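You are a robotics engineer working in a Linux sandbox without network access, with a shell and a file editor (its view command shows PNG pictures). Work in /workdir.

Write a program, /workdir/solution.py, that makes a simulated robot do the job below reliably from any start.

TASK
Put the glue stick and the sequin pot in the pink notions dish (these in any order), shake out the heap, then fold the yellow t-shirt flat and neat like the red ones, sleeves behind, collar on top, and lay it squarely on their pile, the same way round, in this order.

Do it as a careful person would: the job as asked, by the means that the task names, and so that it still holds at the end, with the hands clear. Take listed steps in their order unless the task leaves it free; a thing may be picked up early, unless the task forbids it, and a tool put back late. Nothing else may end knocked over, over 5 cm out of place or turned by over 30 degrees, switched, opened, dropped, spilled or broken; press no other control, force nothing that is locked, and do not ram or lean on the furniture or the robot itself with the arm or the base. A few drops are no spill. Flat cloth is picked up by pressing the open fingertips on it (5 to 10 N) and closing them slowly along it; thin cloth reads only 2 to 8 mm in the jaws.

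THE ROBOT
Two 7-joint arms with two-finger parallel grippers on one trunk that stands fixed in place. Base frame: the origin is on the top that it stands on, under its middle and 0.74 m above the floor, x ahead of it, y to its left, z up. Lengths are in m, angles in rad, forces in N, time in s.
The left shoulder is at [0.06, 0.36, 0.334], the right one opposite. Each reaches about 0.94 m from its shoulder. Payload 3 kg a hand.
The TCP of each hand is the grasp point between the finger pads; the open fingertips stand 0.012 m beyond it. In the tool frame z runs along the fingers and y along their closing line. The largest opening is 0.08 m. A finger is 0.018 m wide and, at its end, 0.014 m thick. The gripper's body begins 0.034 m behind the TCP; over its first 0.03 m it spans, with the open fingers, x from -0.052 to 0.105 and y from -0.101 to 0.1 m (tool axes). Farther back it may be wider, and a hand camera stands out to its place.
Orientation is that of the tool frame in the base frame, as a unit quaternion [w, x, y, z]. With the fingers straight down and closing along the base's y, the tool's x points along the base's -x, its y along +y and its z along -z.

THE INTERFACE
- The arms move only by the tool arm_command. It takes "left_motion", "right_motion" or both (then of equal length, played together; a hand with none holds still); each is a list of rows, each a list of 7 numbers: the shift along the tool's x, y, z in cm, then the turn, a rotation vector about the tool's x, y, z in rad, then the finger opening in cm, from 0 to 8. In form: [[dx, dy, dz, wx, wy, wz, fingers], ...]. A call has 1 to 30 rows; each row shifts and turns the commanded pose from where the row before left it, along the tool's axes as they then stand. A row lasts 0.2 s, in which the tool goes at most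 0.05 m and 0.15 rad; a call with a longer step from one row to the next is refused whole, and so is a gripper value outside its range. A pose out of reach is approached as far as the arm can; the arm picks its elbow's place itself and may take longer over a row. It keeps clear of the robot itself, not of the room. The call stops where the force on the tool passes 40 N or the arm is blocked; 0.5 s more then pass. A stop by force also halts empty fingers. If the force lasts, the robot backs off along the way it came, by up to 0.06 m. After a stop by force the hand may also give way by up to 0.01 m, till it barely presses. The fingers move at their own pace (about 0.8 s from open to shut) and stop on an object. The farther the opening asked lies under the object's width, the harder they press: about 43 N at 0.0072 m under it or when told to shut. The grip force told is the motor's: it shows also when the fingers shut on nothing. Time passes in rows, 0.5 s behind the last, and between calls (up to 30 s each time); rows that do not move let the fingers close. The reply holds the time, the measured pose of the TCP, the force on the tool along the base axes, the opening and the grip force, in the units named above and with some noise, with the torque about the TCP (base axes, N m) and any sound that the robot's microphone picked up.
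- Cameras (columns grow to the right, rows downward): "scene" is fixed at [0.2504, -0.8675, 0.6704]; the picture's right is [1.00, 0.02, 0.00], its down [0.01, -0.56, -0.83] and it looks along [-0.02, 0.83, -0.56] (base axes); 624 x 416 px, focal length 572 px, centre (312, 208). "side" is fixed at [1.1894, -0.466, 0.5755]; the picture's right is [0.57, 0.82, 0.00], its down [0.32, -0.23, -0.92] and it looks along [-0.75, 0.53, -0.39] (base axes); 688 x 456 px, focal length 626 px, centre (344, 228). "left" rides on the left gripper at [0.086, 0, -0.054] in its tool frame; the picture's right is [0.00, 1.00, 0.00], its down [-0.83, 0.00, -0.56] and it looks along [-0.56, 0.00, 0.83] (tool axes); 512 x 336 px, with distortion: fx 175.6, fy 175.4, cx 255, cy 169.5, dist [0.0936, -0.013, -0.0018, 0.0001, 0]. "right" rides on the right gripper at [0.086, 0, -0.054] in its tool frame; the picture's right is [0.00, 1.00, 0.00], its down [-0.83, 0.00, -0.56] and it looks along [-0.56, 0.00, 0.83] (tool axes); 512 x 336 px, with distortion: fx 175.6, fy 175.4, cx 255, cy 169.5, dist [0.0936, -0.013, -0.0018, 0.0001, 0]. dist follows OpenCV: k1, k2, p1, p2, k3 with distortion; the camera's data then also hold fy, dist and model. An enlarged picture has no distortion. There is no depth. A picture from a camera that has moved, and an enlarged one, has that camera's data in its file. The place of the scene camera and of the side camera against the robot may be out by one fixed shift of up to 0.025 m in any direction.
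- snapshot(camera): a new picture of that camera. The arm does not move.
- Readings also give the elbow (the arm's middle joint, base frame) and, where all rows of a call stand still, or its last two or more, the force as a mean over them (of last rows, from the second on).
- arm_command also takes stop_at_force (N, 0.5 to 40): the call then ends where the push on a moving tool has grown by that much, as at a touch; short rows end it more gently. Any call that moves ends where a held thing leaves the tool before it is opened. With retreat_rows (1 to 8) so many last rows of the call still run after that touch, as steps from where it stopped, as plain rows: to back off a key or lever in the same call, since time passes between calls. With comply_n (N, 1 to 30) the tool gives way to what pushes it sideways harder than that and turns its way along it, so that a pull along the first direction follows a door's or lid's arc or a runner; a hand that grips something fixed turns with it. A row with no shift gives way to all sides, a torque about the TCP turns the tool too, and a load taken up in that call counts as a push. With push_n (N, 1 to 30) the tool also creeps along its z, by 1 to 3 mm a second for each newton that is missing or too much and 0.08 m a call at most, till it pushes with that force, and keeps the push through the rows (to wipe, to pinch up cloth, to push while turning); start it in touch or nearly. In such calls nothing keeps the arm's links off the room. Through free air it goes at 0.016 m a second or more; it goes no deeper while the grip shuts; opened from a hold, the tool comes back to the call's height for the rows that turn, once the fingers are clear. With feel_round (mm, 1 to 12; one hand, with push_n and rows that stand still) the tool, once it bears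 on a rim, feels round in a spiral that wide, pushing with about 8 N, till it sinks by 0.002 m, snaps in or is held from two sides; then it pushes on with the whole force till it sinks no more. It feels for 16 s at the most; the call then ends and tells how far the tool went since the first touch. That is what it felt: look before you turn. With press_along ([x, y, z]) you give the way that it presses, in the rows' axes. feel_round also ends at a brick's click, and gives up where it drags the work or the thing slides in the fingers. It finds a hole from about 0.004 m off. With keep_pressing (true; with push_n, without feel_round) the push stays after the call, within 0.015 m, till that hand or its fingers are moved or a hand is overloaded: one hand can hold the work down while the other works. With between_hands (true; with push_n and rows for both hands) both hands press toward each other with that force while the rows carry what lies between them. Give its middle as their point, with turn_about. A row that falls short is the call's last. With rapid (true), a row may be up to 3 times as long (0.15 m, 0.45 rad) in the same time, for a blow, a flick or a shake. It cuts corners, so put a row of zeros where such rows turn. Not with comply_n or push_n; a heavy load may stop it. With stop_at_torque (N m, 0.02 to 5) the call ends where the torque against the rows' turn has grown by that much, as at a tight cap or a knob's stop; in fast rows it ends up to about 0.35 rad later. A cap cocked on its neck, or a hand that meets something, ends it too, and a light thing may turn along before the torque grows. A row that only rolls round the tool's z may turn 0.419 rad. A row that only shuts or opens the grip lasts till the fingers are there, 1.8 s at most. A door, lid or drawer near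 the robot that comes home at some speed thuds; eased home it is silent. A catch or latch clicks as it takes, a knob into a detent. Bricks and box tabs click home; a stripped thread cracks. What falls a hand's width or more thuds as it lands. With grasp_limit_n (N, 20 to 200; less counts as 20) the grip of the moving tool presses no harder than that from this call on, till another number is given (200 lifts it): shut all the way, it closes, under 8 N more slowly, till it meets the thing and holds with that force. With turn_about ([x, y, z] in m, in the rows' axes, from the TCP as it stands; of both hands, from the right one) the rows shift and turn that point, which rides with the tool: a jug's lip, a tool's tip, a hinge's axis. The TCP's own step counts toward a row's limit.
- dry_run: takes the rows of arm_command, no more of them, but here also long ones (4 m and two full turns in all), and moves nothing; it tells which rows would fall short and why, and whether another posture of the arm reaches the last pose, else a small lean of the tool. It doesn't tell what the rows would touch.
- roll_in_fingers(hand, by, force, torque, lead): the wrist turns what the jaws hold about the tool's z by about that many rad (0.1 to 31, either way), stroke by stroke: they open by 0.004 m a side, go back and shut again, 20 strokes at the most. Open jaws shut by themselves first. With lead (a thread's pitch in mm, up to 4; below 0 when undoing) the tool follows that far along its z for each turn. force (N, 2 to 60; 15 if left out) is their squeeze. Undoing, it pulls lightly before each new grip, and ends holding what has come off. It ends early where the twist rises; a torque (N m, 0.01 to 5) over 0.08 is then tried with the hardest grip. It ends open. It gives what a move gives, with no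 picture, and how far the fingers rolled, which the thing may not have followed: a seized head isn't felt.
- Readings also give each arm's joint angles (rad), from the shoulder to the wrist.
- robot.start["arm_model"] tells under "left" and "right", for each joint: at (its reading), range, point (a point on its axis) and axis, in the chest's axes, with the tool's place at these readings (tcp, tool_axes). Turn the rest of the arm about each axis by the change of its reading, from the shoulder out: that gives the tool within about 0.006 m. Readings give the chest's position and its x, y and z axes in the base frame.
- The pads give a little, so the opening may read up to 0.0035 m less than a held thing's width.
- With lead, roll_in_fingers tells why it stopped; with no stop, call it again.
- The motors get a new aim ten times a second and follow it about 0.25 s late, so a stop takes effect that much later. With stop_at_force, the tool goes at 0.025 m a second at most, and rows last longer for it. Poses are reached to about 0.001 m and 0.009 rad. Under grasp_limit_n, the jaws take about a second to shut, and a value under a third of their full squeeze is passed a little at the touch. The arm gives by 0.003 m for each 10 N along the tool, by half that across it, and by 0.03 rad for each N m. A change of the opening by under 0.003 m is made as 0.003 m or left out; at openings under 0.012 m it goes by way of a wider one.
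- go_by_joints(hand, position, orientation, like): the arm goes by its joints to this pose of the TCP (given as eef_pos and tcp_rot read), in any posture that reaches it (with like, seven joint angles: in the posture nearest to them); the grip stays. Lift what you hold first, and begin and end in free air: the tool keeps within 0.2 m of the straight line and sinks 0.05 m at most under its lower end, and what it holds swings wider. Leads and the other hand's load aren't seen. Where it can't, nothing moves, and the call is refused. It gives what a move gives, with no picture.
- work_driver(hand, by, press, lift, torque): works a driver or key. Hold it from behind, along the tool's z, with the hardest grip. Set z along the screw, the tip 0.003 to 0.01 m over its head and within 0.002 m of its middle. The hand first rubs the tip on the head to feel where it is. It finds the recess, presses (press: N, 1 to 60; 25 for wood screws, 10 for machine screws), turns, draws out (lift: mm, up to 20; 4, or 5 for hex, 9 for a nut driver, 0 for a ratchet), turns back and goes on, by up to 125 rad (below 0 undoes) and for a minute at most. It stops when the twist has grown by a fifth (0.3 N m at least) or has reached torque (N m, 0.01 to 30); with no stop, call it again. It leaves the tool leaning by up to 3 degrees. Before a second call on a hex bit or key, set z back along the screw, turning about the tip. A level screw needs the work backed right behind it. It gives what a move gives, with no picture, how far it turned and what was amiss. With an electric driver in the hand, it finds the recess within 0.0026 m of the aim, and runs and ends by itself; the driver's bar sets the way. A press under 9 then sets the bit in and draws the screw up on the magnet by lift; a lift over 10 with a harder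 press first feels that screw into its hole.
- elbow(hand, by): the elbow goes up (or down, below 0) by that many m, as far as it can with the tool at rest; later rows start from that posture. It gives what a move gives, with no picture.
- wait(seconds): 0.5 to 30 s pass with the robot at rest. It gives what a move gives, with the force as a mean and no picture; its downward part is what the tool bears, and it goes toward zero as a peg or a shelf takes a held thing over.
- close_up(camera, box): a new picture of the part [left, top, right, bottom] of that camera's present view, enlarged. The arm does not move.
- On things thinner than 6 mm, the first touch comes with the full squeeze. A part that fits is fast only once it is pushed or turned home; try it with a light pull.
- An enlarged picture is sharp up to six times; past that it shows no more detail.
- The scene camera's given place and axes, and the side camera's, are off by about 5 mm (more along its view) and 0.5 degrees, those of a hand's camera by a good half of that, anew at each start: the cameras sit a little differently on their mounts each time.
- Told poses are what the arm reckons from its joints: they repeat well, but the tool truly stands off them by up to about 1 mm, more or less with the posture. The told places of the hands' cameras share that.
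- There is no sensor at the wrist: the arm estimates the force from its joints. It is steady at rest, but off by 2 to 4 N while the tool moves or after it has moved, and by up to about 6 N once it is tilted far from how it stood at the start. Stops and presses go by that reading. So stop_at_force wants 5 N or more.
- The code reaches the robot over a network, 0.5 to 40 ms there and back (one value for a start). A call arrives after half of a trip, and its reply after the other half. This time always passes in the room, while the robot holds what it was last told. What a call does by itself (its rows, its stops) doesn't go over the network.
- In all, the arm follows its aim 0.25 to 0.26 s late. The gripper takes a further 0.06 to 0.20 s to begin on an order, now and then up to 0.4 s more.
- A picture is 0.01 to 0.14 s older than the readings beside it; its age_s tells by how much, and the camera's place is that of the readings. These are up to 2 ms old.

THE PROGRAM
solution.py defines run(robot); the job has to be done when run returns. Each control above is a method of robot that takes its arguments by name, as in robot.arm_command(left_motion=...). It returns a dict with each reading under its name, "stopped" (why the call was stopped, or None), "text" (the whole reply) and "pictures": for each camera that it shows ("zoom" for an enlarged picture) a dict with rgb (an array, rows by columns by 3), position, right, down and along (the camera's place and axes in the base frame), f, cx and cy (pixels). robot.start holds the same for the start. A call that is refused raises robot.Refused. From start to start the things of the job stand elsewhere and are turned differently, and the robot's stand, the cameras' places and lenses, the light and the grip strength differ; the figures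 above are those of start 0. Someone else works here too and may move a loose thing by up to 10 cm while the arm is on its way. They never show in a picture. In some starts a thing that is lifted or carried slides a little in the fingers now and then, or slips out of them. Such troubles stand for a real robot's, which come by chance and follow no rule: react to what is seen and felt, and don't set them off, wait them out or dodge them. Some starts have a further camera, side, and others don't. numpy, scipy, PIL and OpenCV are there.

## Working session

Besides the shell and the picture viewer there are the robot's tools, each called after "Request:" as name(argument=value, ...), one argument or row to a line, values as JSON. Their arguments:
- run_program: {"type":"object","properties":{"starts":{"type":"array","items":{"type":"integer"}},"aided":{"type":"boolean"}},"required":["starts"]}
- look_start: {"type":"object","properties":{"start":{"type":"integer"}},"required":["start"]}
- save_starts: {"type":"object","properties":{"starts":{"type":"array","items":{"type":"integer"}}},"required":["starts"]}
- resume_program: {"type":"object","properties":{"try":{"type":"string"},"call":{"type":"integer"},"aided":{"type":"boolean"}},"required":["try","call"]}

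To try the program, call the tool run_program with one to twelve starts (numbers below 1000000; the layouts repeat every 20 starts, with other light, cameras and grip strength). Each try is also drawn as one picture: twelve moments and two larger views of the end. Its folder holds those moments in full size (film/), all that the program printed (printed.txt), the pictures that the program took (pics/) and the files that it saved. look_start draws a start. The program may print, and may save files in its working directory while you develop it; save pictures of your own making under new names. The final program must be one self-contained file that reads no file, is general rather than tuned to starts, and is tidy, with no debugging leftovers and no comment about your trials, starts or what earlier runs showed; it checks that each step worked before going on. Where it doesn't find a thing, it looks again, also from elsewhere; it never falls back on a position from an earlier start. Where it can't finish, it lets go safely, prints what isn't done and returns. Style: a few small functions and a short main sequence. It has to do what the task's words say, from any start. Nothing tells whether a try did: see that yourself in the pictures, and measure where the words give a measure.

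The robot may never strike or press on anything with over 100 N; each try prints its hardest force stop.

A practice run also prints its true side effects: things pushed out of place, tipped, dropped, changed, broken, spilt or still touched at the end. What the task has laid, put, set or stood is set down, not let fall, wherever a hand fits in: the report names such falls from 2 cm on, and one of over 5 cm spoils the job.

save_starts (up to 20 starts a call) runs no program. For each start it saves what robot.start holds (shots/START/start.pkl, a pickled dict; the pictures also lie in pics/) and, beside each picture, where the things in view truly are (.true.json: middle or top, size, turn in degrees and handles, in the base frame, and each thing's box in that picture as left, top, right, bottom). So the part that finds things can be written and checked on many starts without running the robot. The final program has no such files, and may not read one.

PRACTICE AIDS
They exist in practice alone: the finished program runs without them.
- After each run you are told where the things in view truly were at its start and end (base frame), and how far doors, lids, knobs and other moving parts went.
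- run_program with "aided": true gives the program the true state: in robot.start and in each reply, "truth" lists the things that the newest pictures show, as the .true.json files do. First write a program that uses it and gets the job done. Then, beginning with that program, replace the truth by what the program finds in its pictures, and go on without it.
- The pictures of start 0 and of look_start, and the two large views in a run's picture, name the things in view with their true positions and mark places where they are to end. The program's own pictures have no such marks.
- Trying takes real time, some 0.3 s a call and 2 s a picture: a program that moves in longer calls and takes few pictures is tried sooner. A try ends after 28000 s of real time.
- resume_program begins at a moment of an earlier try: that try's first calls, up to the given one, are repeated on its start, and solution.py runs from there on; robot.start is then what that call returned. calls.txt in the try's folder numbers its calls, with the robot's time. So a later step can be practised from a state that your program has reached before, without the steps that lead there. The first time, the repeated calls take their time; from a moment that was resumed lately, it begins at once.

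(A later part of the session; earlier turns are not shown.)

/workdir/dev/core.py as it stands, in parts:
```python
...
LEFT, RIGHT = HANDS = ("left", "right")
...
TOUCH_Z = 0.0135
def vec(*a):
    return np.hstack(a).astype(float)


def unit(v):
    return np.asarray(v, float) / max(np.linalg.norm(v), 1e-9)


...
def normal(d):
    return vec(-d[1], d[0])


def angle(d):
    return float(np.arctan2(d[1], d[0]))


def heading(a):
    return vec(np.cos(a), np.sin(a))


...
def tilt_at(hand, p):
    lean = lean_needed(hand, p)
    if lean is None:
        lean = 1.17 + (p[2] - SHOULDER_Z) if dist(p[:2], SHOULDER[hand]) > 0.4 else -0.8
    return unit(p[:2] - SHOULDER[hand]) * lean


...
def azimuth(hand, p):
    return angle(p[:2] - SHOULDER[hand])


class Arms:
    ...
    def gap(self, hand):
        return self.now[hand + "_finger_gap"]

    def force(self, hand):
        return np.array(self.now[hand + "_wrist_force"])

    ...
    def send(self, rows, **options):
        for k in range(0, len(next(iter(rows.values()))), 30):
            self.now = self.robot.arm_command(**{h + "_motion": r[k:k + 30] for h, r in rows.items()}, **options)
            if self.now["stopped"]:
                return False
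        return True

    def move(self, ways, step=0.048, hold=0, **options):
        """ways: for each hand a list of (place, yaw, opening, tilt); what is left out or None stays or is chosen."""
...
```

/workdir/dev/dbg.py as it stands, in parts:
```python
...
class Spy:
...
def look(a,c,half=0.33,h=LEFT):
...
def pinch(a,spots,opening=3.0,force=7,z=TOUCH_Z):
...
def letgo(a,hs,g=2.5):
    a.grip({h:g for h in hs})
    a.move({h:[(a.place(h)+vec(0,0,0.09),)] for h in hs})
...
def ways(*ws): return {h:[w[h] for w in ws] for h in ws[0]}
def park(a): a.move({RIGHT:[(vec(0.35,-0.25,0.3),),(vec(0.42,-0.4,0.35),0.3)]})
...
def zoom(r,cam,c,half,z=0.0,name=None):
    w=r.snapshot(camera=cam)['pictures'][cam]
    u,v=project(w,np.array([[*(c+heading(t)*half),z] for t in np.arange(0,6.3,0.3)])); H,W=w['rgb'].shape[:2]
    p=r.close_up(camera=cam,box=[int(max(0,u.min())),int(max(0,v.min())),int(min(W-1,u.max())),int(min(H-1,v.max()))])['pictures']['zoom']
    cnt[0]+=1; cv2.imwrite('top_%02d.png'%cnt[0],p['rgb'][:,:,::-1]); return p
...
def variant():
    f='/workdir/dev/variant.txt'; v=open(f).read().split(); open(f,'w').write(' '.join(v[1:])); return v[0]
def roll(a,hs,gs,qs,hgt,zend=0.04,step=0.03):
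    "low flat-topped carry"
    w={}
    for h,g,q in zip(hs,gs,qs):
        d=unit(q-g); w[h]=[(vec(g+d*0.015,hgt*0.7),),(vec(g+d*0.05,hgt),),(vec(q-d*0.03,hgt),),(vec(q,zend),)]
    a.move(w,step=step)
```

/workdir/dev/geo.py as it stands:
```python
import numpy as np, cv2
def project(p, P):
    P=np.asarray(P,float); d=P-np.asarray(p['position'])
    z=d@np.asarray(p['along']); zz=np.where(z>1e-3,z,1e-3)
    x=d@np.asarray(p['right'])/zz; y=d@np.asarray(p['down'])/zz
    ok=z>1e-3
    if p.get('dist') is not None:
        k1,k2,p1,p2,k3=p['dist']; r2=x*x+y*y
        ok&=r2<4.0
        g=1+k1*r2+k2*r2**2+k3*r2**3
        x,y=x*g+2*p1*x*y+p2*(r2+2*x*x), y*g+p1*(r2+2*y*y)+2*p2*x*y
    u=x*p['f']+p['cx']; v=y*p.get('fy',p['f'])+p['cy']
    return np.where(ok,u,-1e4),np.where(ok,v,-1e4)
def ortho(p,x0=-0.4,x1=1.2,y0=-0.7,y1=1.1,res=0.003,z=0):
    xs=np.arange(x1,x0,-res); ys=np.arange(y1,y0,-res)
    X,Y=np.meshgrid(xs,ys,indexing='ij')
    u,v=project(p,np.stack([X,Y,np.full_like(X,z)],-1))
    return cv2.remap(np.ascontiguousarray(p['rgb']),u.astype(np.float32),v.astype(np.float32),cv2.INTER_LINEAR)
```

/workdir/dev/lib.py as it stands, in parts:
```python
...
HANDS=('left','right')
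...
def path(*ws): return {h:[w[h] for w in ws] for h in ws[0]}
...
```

View /workdir/dev/out/s.png

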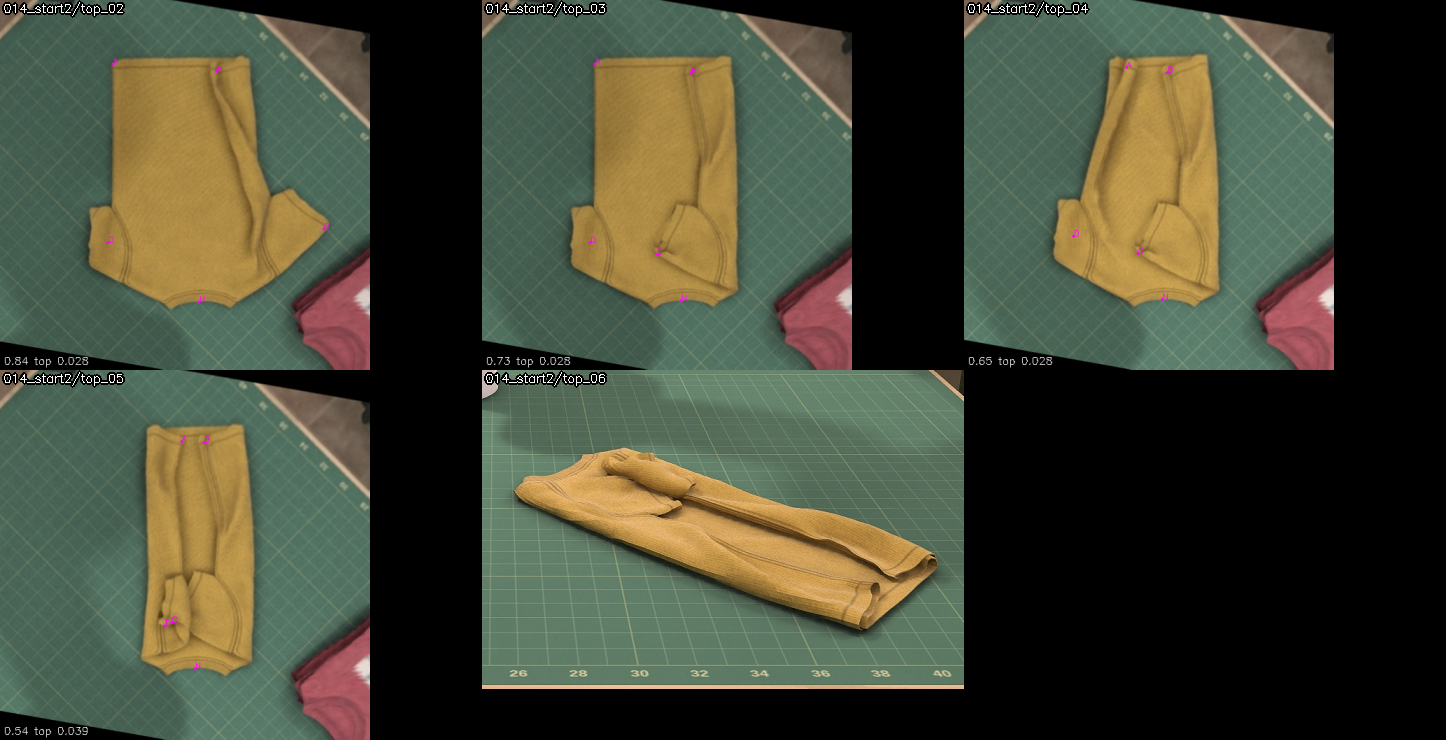

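```bash
cd /workdir; echo "1 2 3" > dev/variant.txt; cat > solution.py <<'E'
import sys; sys.path.insert(0,'/workdir/dev')
from dbg import *
def run(robot):
    r=Spy(robot); a=Arms(r); W=vec(0.58,0.27); L=LEFT; v=variant()
    N=vec(0.377,0.252); H=vec(0.797,0.255); ax=unit(H-N); la=normal(ax)
    if v=='1':
        g,q=H-ax*0.012,N+ax*0.0; pinch(a,{L:(g,-np.pi/2)},opening=4)
    if v=='2':
        g,q=N+ax*0.012,H-ax*0.005; pinch(a,{L:(g,-np.pi/2)},opening=4)
    if v=='3':
        g,q=H-ax*0.02,N+ax*0.01; pinch(a,{L:(g,0.0)},opening=6,z=0.015)
    print('gap',a.gap(L))
    roll(a,[L],[g],[q],0.075); letgo(a,[L]); c=(N+ax*0.11 if v!='2' else H-ax*0.11)
    look(a,c,0.2); zoom(r,'side',c,0.18)
E
```

```text
(no output)
```

Request:
resume_program(
  try="014_start2",
  call=95,
  aided=true,
)

```text
start 2: the program ran to its end; ended at 185 s after 10 calls; force stops 0; side effects: none; picture: runs/015_start2/film.png
truly, at the start (base frame, m): glue stick middle [0.525, 0.009, 0.036], turned 42.0 degrees; pink notions dish top [0.216, -0.185, 0.004], turned 39.0 degrees; sequin pot middle [0.822, 0.307, 0.015], turned 50.0 degrees; yellow t-shirt middle [0.659, 0.16, 0.032], its own corners (two of the hem, then the upper outer ends) [[0.6, 0.212, 0.001], [0.658, 0.168, 0.001], [0.625, 0.056, 0.001], [0.675, 0.253, 0.001]], the middle of its top edge [0.703, 0.085, 0.005], 21% lying open
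truly, at the end (base frame, m): glue stick middle [0.204, -0.15, 0.04], turned -98.0 degrees; pink notions dish top [0.218, -0.187, 0.004], turned 39.0 degrees; sequin pot middle [0.248, -0.204, 0.019], turned -91.0 degrees; yellow t-shirt middle [0.478, 0.254, 0.016], its own corners (two of the hem, then the upper outer ends) [[0.444, 0.277, 0.021], [0.348, 0.225, 0.026], [0.469, 0.294, 0.01], [0.463, 0.302, 0.012]], the middle of its top edge [0.388, 0.25, 0.001], 26% lying open
truly, parts that move: brown carton right bottom flap turns from 90 (shut) to 0 (open) degrees: -0 at the start, -0 to -0 on the way, -0 at the end; brown carton back bottom flap turns from 90 (shut) to 0 (open) degrees: 0 at the start, 0 to 0 on the way, 0 at the end
```

Request:
resume_program(
  try="014_start2",
  call=95,
  aided=true,
)

```text
start 2: the program ran to its end; ended at 182 s after 10 calls; force stops 0; side effects: none; picture: runs/016_start2/film.png
truly, at the start (base frame, m): glue stick middle [0.525, 0.009, 0.036], turned 42.0 degrees; pink notions dish top [0.216, -0.185, 0.004], turned 39.0 degrees; sequin pot middle [0.822, 0.307, 0.015], turned 50.0 degrees; yellow t-shirt middle [0.659, 0.16, 0.032], its own corners (two of the hem, then the upper outer ends) [[0.6, 0.212, 0.001], [0.658, 0.168, 0.001], [0.625, 0.056, 0.001], [0.675, 0.253, 0.001]], the middle of its top edge [0.703, 0.085, 0.005], 21% lying open
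truly, at the end (base frame, m): glue stick middle [0.204, -0.15, 0.04], turned -98.0 degrees; pink notions dish top [0.218, -0.187, 0.004], turned 39.0 degrees; sequin pot middle [0.248, -0.204, 0.019], turned -91.0 degrees; yellow t-shirt middle [0.571, 0.252, 0.008], its own corners (two of the hem, then the upper outer ends) [[0.782, 0.276, 0.01], [0.781, 0.236, 0.019], [0.459, 0.293, 0.01], [0.453, 0.306, 0.013]], the middle of its top edge [0.38, 0.251, 0.002], 54% lying open
```

Request:
resume_program(
  try="014_start2",
  call=95,
  aided=true,
)

```text
start 2: the program ran to its end; ended at 186 s after 10 calls; force stops 0; side effects: none; picture: runs/017_start2/film.png
truly, at the start (base frame, m): glue stick middle [0.525, 0.009, 0.036], turned 42.0 degrees; pink notions dish top [0.216, -0.185, 0.004], turned 39.0 degrees; sequin pot middle [0.822, 0.307, 0.015], turned 50.0 degrees; yellow t-shirt middle [0.659, 0.16, 0.032], its own corners (two of the hem, then the upper outer ends) [[0.6, 0.212, 0.001], [0.658, 0.168, 0.001], [0.625, 0.056, 0.001], [0.675, 0.253, 0.001]], the middle of its top edge [0.703, 0.085, 0.005], 21% lying open
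truly, at the end (base frame, m): glue stick middle [0.204, -0.15, 0.04], turned -98.0 degrees; pink notions dish top [0.218, -0.187, 0.004], turned 39.0 degrees; sequin pot middle [0.248, -0.204, 0.019], turned -91.0 degrees; yellow t-shirt middle [0.458, 0.254, 0.016], its own corners (two of the hem, then the upper outer ends) [[0.383, 0.269, 0.027], [0.382, 0.248, 0.045], [0.456, 0.295, 0.008], [0.451, 0.306, 0.009]], the middle of its top edge [0.379, 0.25, 0.002], 23% lying open
```

```bash
cd /workdir; cat > dev/row.py <<'E'
import sys,cv2,glob,numpy as np
# usage: row.py height pattern...   one row per pattern
H=int(sys.argv[1]); rows=[]
for pat in sys.argv[2:]:
    ims=[]
    for f in sorted(glob.glob(pat)):
        im=cv2.imread(f); im=cv2.resize(im,(int(im.shape[1]*H/im.shape[0]),H),interpolation=cv2.INTER_AREA)
        t=f.replace('/workdir/','').replace('runs/','').replace('pics/','').replace('.png','').replace('start','s')
        cv2.putText(im,t,(3,12),0,0.4,(0,0,0),3); cv2.putText(im,t,(3,12),0,0.4,(255,255,255),1); ims.append(im)
    if ims: rows.append(np.hstack(ims))
W=max(r.shape[1] for r in rows)
cv2.imwrite('/workdir/dev/out/s.png',np.vstack([np.pad(r,((0,0),(0,W-r.shape[1]),(0,0))) for r in rows]))
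E
python3 dev/row.py 260 'runs/015*/top*' 'runs/016*/top*' 'runs/017*/top*'; grep -E "gap|!" runs/01[567]*/log.txt | cut -c1-200
```

```text
runs/015_start2/log.txt:gap 0.0036
runs/016_start2/log.txt:gap 0.0
runs/017_start2/log.txt:gap 0.006
```

View /workdir/dev/out/s.png

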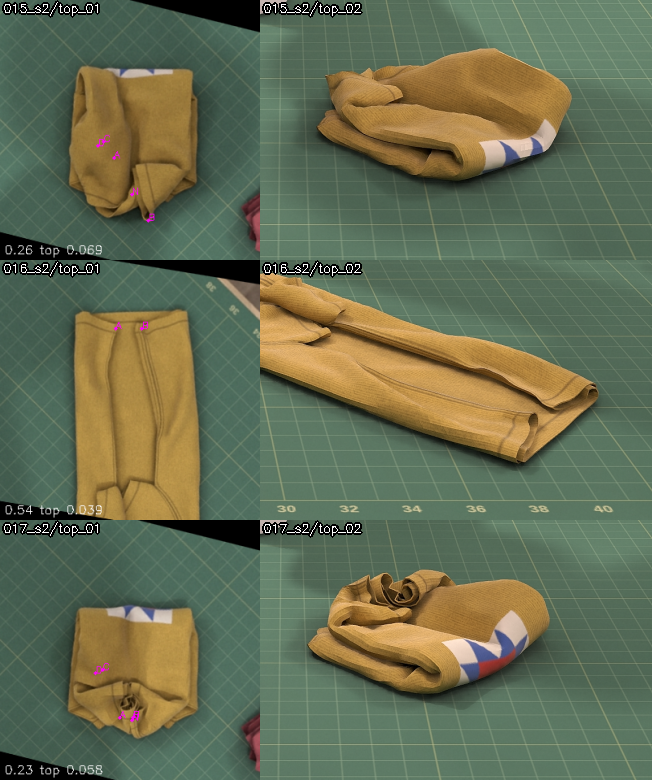

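```bash
cd /workdir; cat >> dev/dbg.py <<'E'
def duo(c,d,half,z,splay=0.2,opening=None):
    "both hands across the line through c; d points from right to left hand"
    out={}
    for h,s in ((LEFT,1),(RIGHT,-1)):
        p=vec(c+d*half*s,z); t=tilt_at(h,p); inward=-d*s
        t=t+inward*max(0,splay-t@inward)
        out[h]=(p,angle(d)-np.pi*(s>0),opening,t)
    return out
def duo_pinch(a,c,d,half,z=TOUCH_Z,opening=3.0,force=7,splay=0.2):
    w=[duo(c,d,half+0.03,0.15,splay,opening),duo(c,d,half,0.05,splay),duo(c,d,half,z,splay)]
    a.move(ways(*w)); rows={}
    for h in HANDS:
        dz=float(np.clip((force-a.force(h)[2])*0.03,-0.4,0.2))
        rows[h]=[[0,0,dz,0,0,0,opening],[0]*6+[0]]; a.opening[h]=0
    a.send(rows); print('gap',a.gap(LEFT),a.gap(RIGHT))
E
cat > solution.py <<'E'
import sys; sys.path.insert(0,'/workdir/dev')
from dbg import *
def run(robot):
    r=Spy(robot); a=Arms(r); L=LEFT
    N=vec(0.377,0.252); H=vec(0.797,0.255); ax=unit(H-N); la=normal(ax); hf=0.066
    duo_pinch(a,N+ax*0.016,la,hf,z=0.016,opening=4)
    P=lambda x,y,z:duo(vec(x,y),la,hf+0.002,z)
    a.move(ways(P(0.42,0.25,0.12),P(0.55,0.24,0.3),P(0.66,0.2,0.46),P(0.70,0.13,0.47)),step=0.035)
    zoom(r,'side',vec(0.7,0.13),0.3,z=0.22); zoom(r,'scene',vec(0.7,0.13),0.3,z=0.22)
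    a.move(ways(P(0.70,0.13,0.44),P(0.62,0.13,0.39),P(0.46,0.13,0.22)),step=0.03)
    zoom(r,'side',vec(0.58,0.13),0.2,z=0.1)
    a.move(ways(P(0.55,0.13,0.18),P(0.63,0.13,0.11),P(0.675,0.13,0.045)),step=0.03)
    letgo(a,HANDS); a.move(ways(duo(vec(0.6,0.0),la,0.2,0.3,0))); park(a)
    c=vec(0.58,0.13); look(a,c,0.2); zoom(r,'side',c,0.18)
E
```

```text
(no output)
```

Request:
resume_program(
  try="014_start2",
  call=95,
  aided=true,
)

```text
start 2: the program ran to its end; ended at 205 s after 20 calls; force stops 0; side effects: none; picture: runs/018_start2/film.png
truly, at the start (base frame, m): glue stick middle [0.525, 0.009, 0.036], turned 42.0 degrees; pink notions dish top [0.216, -0.185, 0.004], turned 39.0 degrees; sequin pot middle [0.822, 0.307, 0.015], turned 50.0 degrees; yellow t-shirt middle [0.659, 0.16, 0.032], its own corners (two of the hem, then the upper outer ends) [[0.6, 0.212, 0.001], [0.658, 0.168, 0.001], [0.625, 0.056, 0.001], [0.675, 0.253, 0.001]], the middle of its top edge [0.703, 0.085, 0.005], 21% lying open
truly, at the end (base frame, m): glue stick middle [0.204, -0.15, 0.04], turned -98.0 degrees; pink notions dish top [0.218, -0.187, 0.004], turned 39.0 degrees; sequin pot middle [0.248, -0.204, 0.019], turned -91.0 degrees; yellow t-shirt middle [0.603, 0.127, 0.014], its own corners (two of the hem, then the upper outer ends) [[0.693, 0.138, 0.018], [0.688, 0.106, 0.018], [0.635, 0.173, 0.025], [0.648, 0.145, 0.015]], the middle of its top edge [0.707, 0.127, 0.007], 27% lying open
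truly, parts that move: brown carton right bottom flap turns from 90 (shut) to 0 (open) degrees: -0 at the start, -0 to -0 on the way, -0 at the end
```

```bash
cd /workdir; python3 dev/row.py 300 'runs/018*/top_0[1-3]*' 'runs/018*/top_0[4-6]*'; cut -c1-230 runs/018*/log.txt
```

```text
 #1 n17 r9 t173.1 l [0.392, 0.32, 0.017] g40.0 F[0.6, 2.8, 8.6] q[-0.2, 0.3, 0.4, 2.8, 1.1, 0.1, -2.4] r [0.396, 0.188, 0.018] g40.4 F[-2.5, 1.0, 5.2] q[0.7, 0.8, 0.3, 1.9, -0.4, 0.3, -0.4]
 #2 n2 r23 t178.8 l [0.393, 0.32, 0.018] g2.4 F[0.1, 1.1, 7.1] q[-0.2, 0.3, 0.4, 2.8, 1.1, 0.1, -2.4] r [0.397, 0.187, 0.018] g4.0 F[-0.5, 2.8, 4.7] q[0.7, 0.8, 0.3, 1.9, -0.4, 0.3, -0.4]
gap 0.0024 0.004
 #3 n20 r18 t183.4 l [0.698, 0.197, 0.469] g2.4 F[-0.6, 0.8, -0.1] q[-0.0, 0.3, 0.3, 1.3, 0.1, 1.5, -1.3] r [0.704, 0.063, 0.467] g3.6 F[-0.3, 1.3, -0.4] q[0.3, 0.6, 0.4, 1.0, -0.2, 1.3, -0.9]
 #8 n13 r11 t186.6 l [0.46, 0.198, 0.22] g2.4 F[0.0, 0.9, 0.1] q[0.1, -0.2, 0.3, 2.6, 0.4, 0.7, -1.5] r [0.459, 0.061, 0.219] g3.6 F[-1.8, 2.8, 2.6] q[0.2, 0.2, 0.6, 2.2, 0.0, 0.6, -0.8]
 #11 n11 r21 t189.3 l [0.675, 0.198, 0.044] g2.4 F[-0.7, -0.4, 0.9] q[0.0, 0.7, 0.2, 1.9, 0.1, 0.5, -1.5] r [0.675, 0.063, 0.044] g3.6 F[-1.0, 2.2, 2.6] q[0.3, 1.0, 0.4, 1.4, -0.2, 0.7, -0.9]
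 #12 n1 r38 t194.8 l [0.674, 0.198, 0.043] g25.2 F[-0.6, 1.1, 0.0] q[0.0, 0.7, 0.2, 1.9, 0.1, 0.5, -1.5] r [0.674, 0.063, 0.044] g24.8 F[0.3, 1.0, 0.8] q[0.3, 1.0, 0.4, 1.4, -0.2, 0.7, -0.9]
 #13 n2 r9 t196.5 l [0.673, 0.198, 0.134] g25.2 F[-0.2, 0.8, 0.1] q[-0.2, 0.6, 0.5, 1.9, -0.4, 0.8, -1.1] r [0.674, 0.063, 0.134] g24.8 F[-2.0, 1.1, 1.3] q[0.4, 0.9, 0.3, 1.3, -0.3, 1.0, -0.8]
 #14 n7 r3 t198.4 l [0.6, 0.2, 0.299] g25.2 F[0.6, -0.7, -0.5] q[-0.3, 0.1, 0.6, 2.1, -0.1, 1.0, -1.2] r [0.6, -0.2, 0.302] g24.8 F[-0.1, 1.7, 1.0] q[-0.0, 0.1, 0.3, 2.1, -0.0, 1.0, -1.3]
 #15 n15 r3 t202.0 r [0.42, -0.399, 0.351] g24.8 F[-2.3, 3.1, 1.8] q[-0.4, -0.6, 0.3, 2.6, 0.2, 1.2, -0.6]
 #16 n10 r3 t204.5 l [0.549, 0.144, 0.47] g80.0 F[0.2, 1.1, -1.6] q[-0.2, 0.2, 0.7, 1.5, -0.1, 1.8, 0.1]
look 4 [[0.693, 0.138, 0.018], [0.688, 0.106, 0.018], [0.635, 0.173, 0.025], [0.648, 0.145, 0.015]] [0.707, 0.127, 0.007] 0.27 0.039
```

View /workdir/dev/out/s.png

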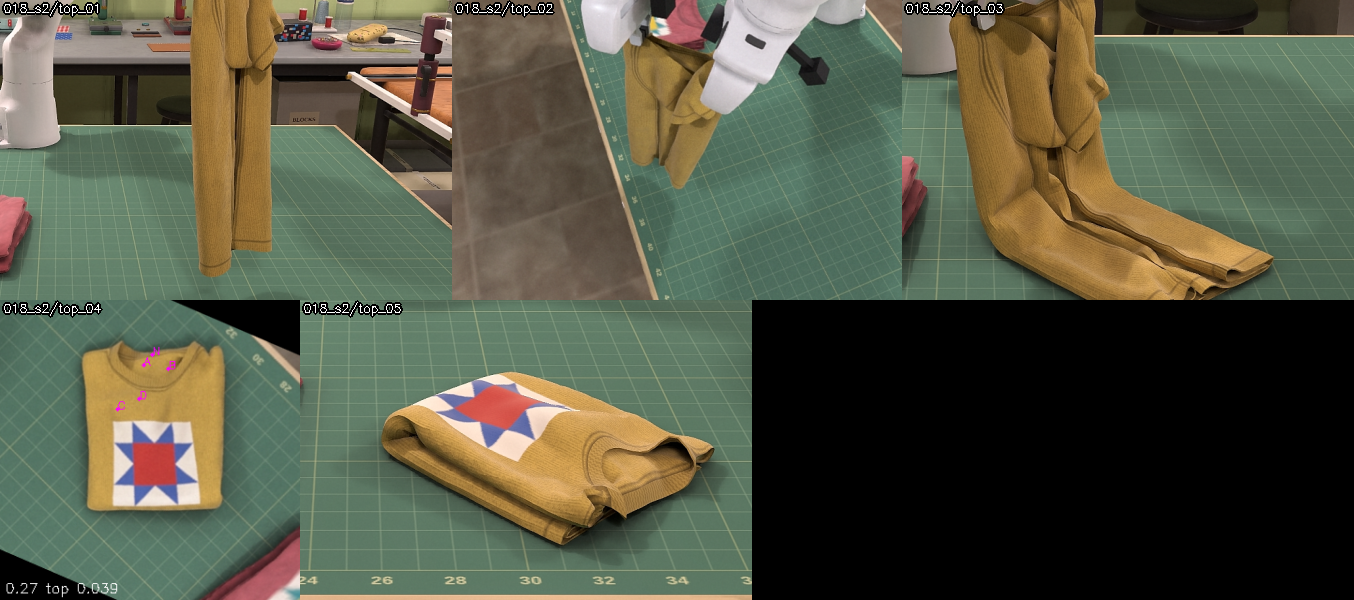

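```bash
cd /workdir; python3 - <<'E'
import pickle,numpy as np,json,glob
s=pickle.load(open('shots/0/start.pkl','rb'))
print(s['arm_model']['left']['range'],s['arm_model']['left']['at'])
for k in range(20):
    T={}
    for f in glob.glob('shots/%d/pics/*.true.json'%k):
        d=json.load(open(f)); d=d if isinstance(d,list) else d['things']
        for t in d:
            n=t['name']
            if 'red' in n and t['centre'][2]<0.02: continue
            T[n]=t
    g=lambda n:(np.round((T[n].get('centre') or T[n]['top'])[:2],2).tolist(),T[n].get('yaw')) if n in T else None
    print(k,g('folded red t-shirt'),g('pink notions dish'),g('yellow t-shirt'))
E
python3 dev/row.py 330 'shots/[016]/pics/000_side.png' 'shots/[459]/pics/000_side.png'
```

```text
[[-2.86234, 2.86234], [-1.72788, 1.72788], [-2.86234, 2.86234], [0.10472, 3.03687], [-2.86234, 2.86234], [-0.57596, 3.12414], [-3.64774, 2.07694]] [0.14608, -0.05166, 0.09844, 2.25374, 0.00628, 0.93934, 0.24103]
0 ([0.25, -0.05], 44.0) ([0.16, -0.22], 44.0) ([0.57, 0.15], None)
1 ([0.33, -0.06], 40.0) ([0.22, -0.21], 43.0) ([0.64, 0.15], None)
2 None ([0.22, -0.18], 39.0) ([0.66, 0.16], None)
3 ([0.5, -0.04], 87.0) ([0.54, -0.25], 100.0) ([0.6, 0.33], None)
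4 ([0.29, 0.0], 51.0) ([0.18, -0.18], 47.0) ([0.62, 0.2], None)
5 ([0.34, -0.07], 38.0) ([0.22, -0.22], 43.0) ([0.66, 0.16], None)
6 ([0.39, 0.01], 90.0) ([0.38, -0.19], 86.0) ([0.45, 0.36], None)
7 ([0.35, -0.06], 57.0) ([0.22, -0.22], 47.0) ([0.64, 0.15], None)
8 ([0.32, -0.03], 45.0) ([0.23, -0.23], 38.0) ([0.66, 0.16], None)
9 None ([0.22, -0.21], 57.0) ([0.64, 0.15], None)
10 None ([0.18, -0.25], 49.0) ([0.62, 0.12], None)
11 ([0.35, -0.07], 60.0) ([0.23, -0.23], 45.0) ([0.66, 0.16], None)
12 ([0.35, -0.06], 48.0) ([0.21, -0.21], 34.0) ([0.66, 0.16], None)
13 None ([0.21, -0.21], 60.0) ([0.66, 0.16], None)
14 ([0.33, -0.04], 51.0) ([0.22, -0.21], 47.0) ([0.66, 0.16], None)
15 None ([0.21, -0.21], 45.0) ([0.66, 0.16], None)
16 ([0.33, -0.07], 48.0) ([0.21, -0.21], 45.0) ([0.66, 0.16], None)
17 None ([0.14, -0.21], 41.0) ([0.57, 0.15], None)
18 ([0.38, 0.0], 79.0) ([0.38, -0.19], 89.0) ([0.45, 0.36], None)
19 ([0.32, -0.06], 47.0) ([0.21, -0.21], 45.0) ([0.66, 0.16], None)
```

View /workdir/dev/out/s.png

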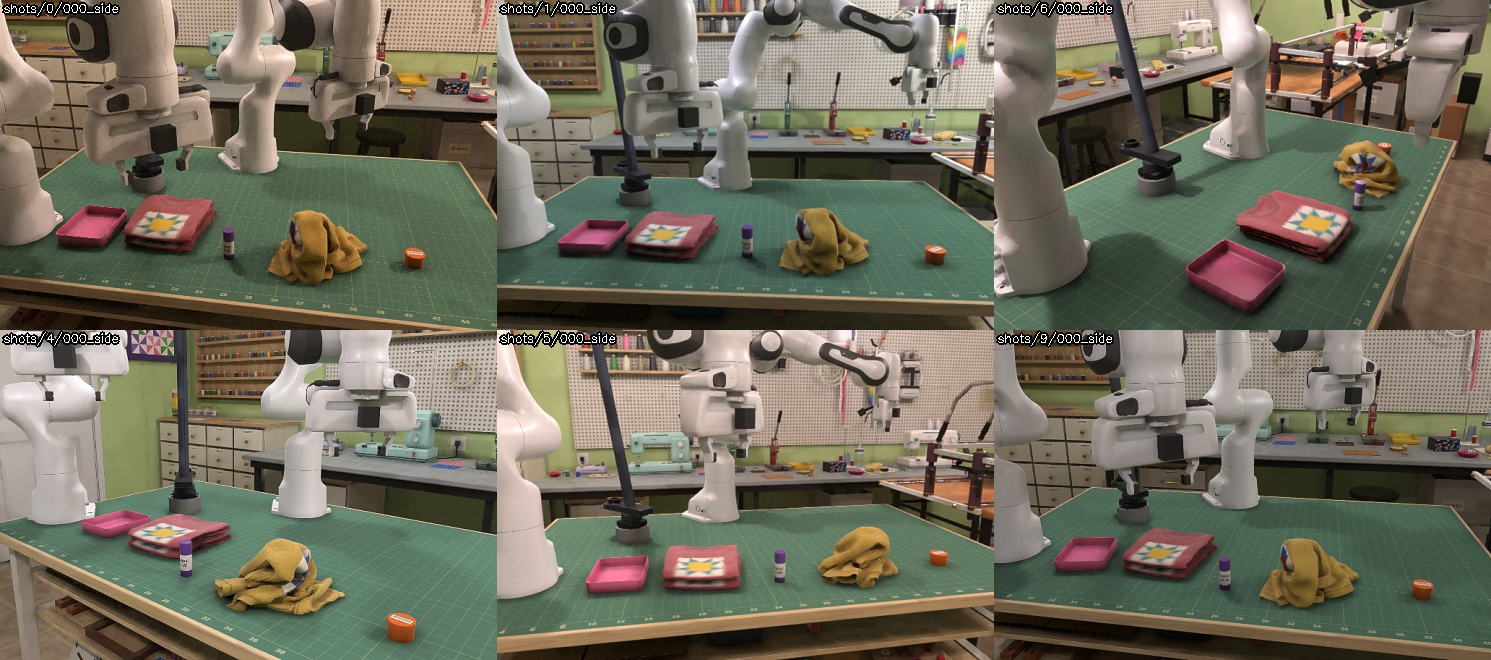

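```bash
cd /workdir; ls runs/005_start0/top* runs/006_start0/top*; cat runs/006_start0/solution.py; python3 dev/row.py 170 'runs/005_start[0-2]/top*' 'runs/005_start[346]/top*' 'runs/005_start1?/top*' 'runs/006_start[024]/top*' 'runs/006_start[67]/top*'
```

```text
runs/005_start0/top_01.png
runs/005_start0/top_02.png
runs/005_start0/top_03.png
runs/005_start0/top_04.png
runs/005_start0/top_05.png
runs/006_start0/top_01.png
runs/006_start0/top_02.png
import sys; sys.path.insert(0,'/workdir/dev')
from lib import *
import json,re
def run(robot):
    quiet()
    n=int(re.search(r'start(\d+)',os.getcwd()).group(1))
    b=Bot(robot)
    T,a=notions(b,robot)
    W=V(0.60,0.27) if a<1.2 else V(0.42,0.40)
    c=np.array(T['yellow t-shirt']['centre'])
    b.move(left=[(V(c[0],c[1],0.22),down(0),5),(V(c[0],c[1],0.085),)]); b.grip(left=0,hold=1)
    S=V(0.50,0.10) if a<1.2 else V(0.40,0.22)
    b.move(left=[(V(c[0],c[1],0.3),),(V(*S,0.33),),(V(*S,0.26),),(V(S[0]+0.2,S[1]+0.18,0.04),),(None,None,6),(None,),(None,),(V(S[0]+0.2,S[1]+0.2,0.15),)],step=0.04)
    t=look(b,S+0.05)
    oc=np.array(b.shirt()['own_corners'])[:,:2]; cen=np.array(b.shirt()['centre'][:2])
    C,D=sorted(oc[2:],key=lambda p:p[1]-p[0]*0.3)
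    gR=C+unit(cen-C)*0.02; gL=D+unit(cen-D)*0.02
    e=unit(gL-gR); ang=np.arctan2(e[1],e[0]); print('C,D',C,D,np.linalg.norm(C-D))
    yl,yr=ang-np.pi,ang
    b.move(left=at('left',V(*gL,0.3),yl/2),right=at('right',V(gR[0],gR[1]-0.15,0.3),yr/2))
    pinch(b,{'left':(gL,down(yl)),'right':(gR,down(yr))})
    span=0.44; x1=W[0]+0.16; x2=W[0]-0.13; ym=W[1]
    def both(x,z,sp=span,ym=ym,g=None): return dict(left=at('left',V(x,ym+sp/2,z),-np.pi/2,g),right=at('right',V(x,ym-sp/2,z),np.pi/2,g))
    def path(*ws): return {h:[w[h] for w in ws] for h in HANDS}
    b.move(left=at('left',V(*gL,0.25),yl),right=at('right',V(*gR,0.25),yr))
    b.move(**both(0.5,0.45,0.3,0.15))
    for sp in (0.38,0.42,0.44,0.46,0.48):
        b.move(**both(0.5,0.45,sp,0.15),hold=2)
        print('span',sp,b.last['left_wrist_force'],b.last['right_wrist_force'])
        if b.last['right_wrist_force'][1]-b.last['left_wrist_force'][1]>6: break
    span=sp-0.01
    b.snap('side'); b.snap('scene'); b.snap('left')
    b.shake(HANDS,V(0,0,0.12),2)
    b.snap('side'); b.snap('scene')
    b.move(**path(both(x1,0.38,span),both(x1,0.30,span),both(x2,0.03,span)),step=0.035)
    b.grip(left=5,right=5,hold=3)
    b.move(**both(x2,0.15,span+0.04))
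    b.move(right=(V(0.35,-0.3,0.4),down(0.5)))
    b.move(left=at('left',V(W[0]-0.05,W[1],0.45),-0.3))
    t=look(b,W)
```

View /workdir/dev/out/s.png

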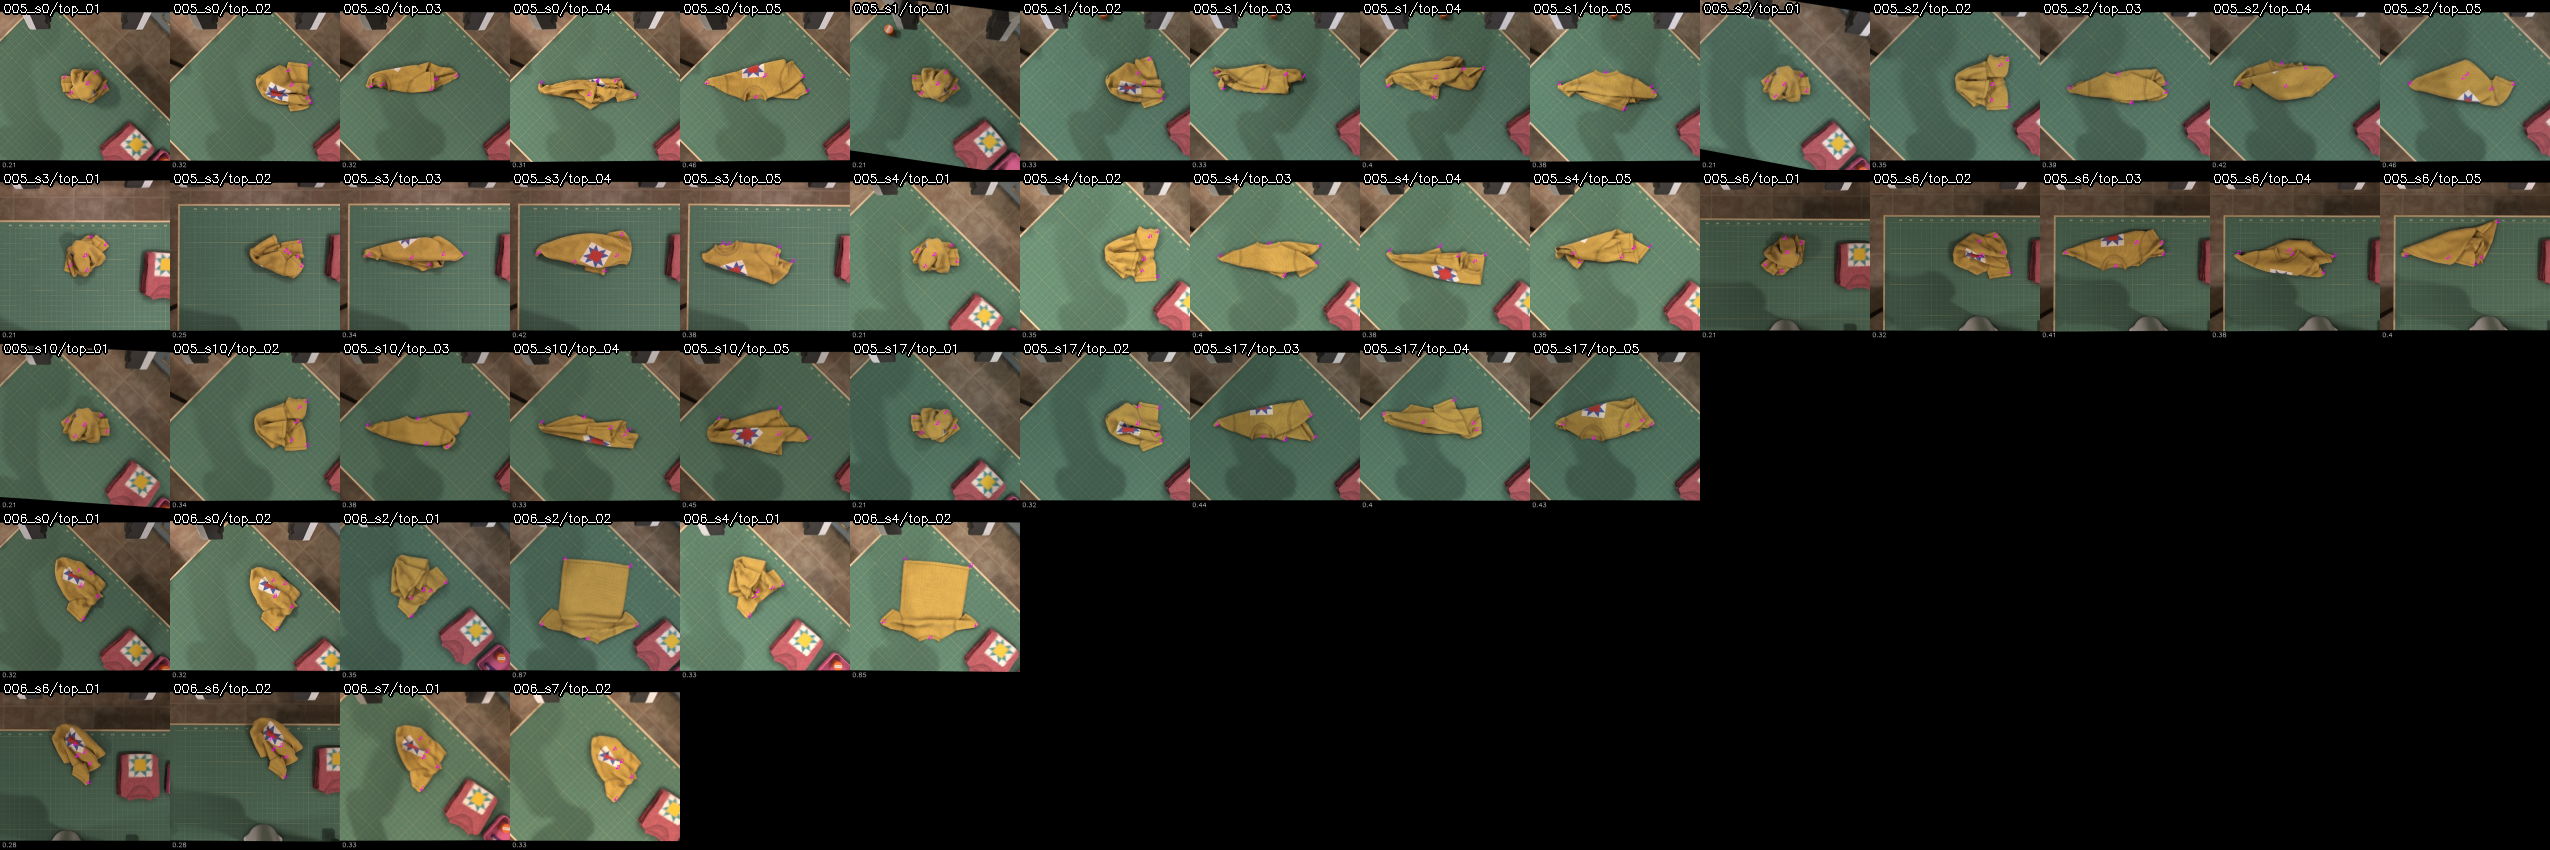

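```bash
cd /workdir; cat > solution.py <<'E'
import sys; sys.path.insert(0,'/workdir/dev')
from dbg import *
def run(robot):
    r=Spy(robot); a=Arms(r); L=LEFT; out=[]; T={}
    def view(c,z):
        az=azimuth(L,c); d=heading(az); a.move({L:[(vec(c-0.035*d,z),az,8,-0.3*d)]})
        p=r.snapshot(camera=L)['pictures'][L]; out.append((c,z,p))
        for t in r.truth: T[t['name']+('_low' if 'red' in t['name'] and t['centre'][2]<0.02 else '')]=t
    a.move({RIGHT:[(vec(0.35,-0.52,0.42),-0.3)],L:[(vec(0.5,0.25,0.45),)]})
    view(vec(0.4,-0.05),0.5); view(vec(0.6,0.4),0.5)
    pickle.dump((out,T),open('survey.pkl','wb'))
E
sed -i 's/^def park.*/def park(a): a.move({RIGHT:[(vec(0.35,-0.25,0.3),),(vec(0.35,-0.52,0.42),-0.3)]})/' dev/dbg.py
```

```text
(no output)
```

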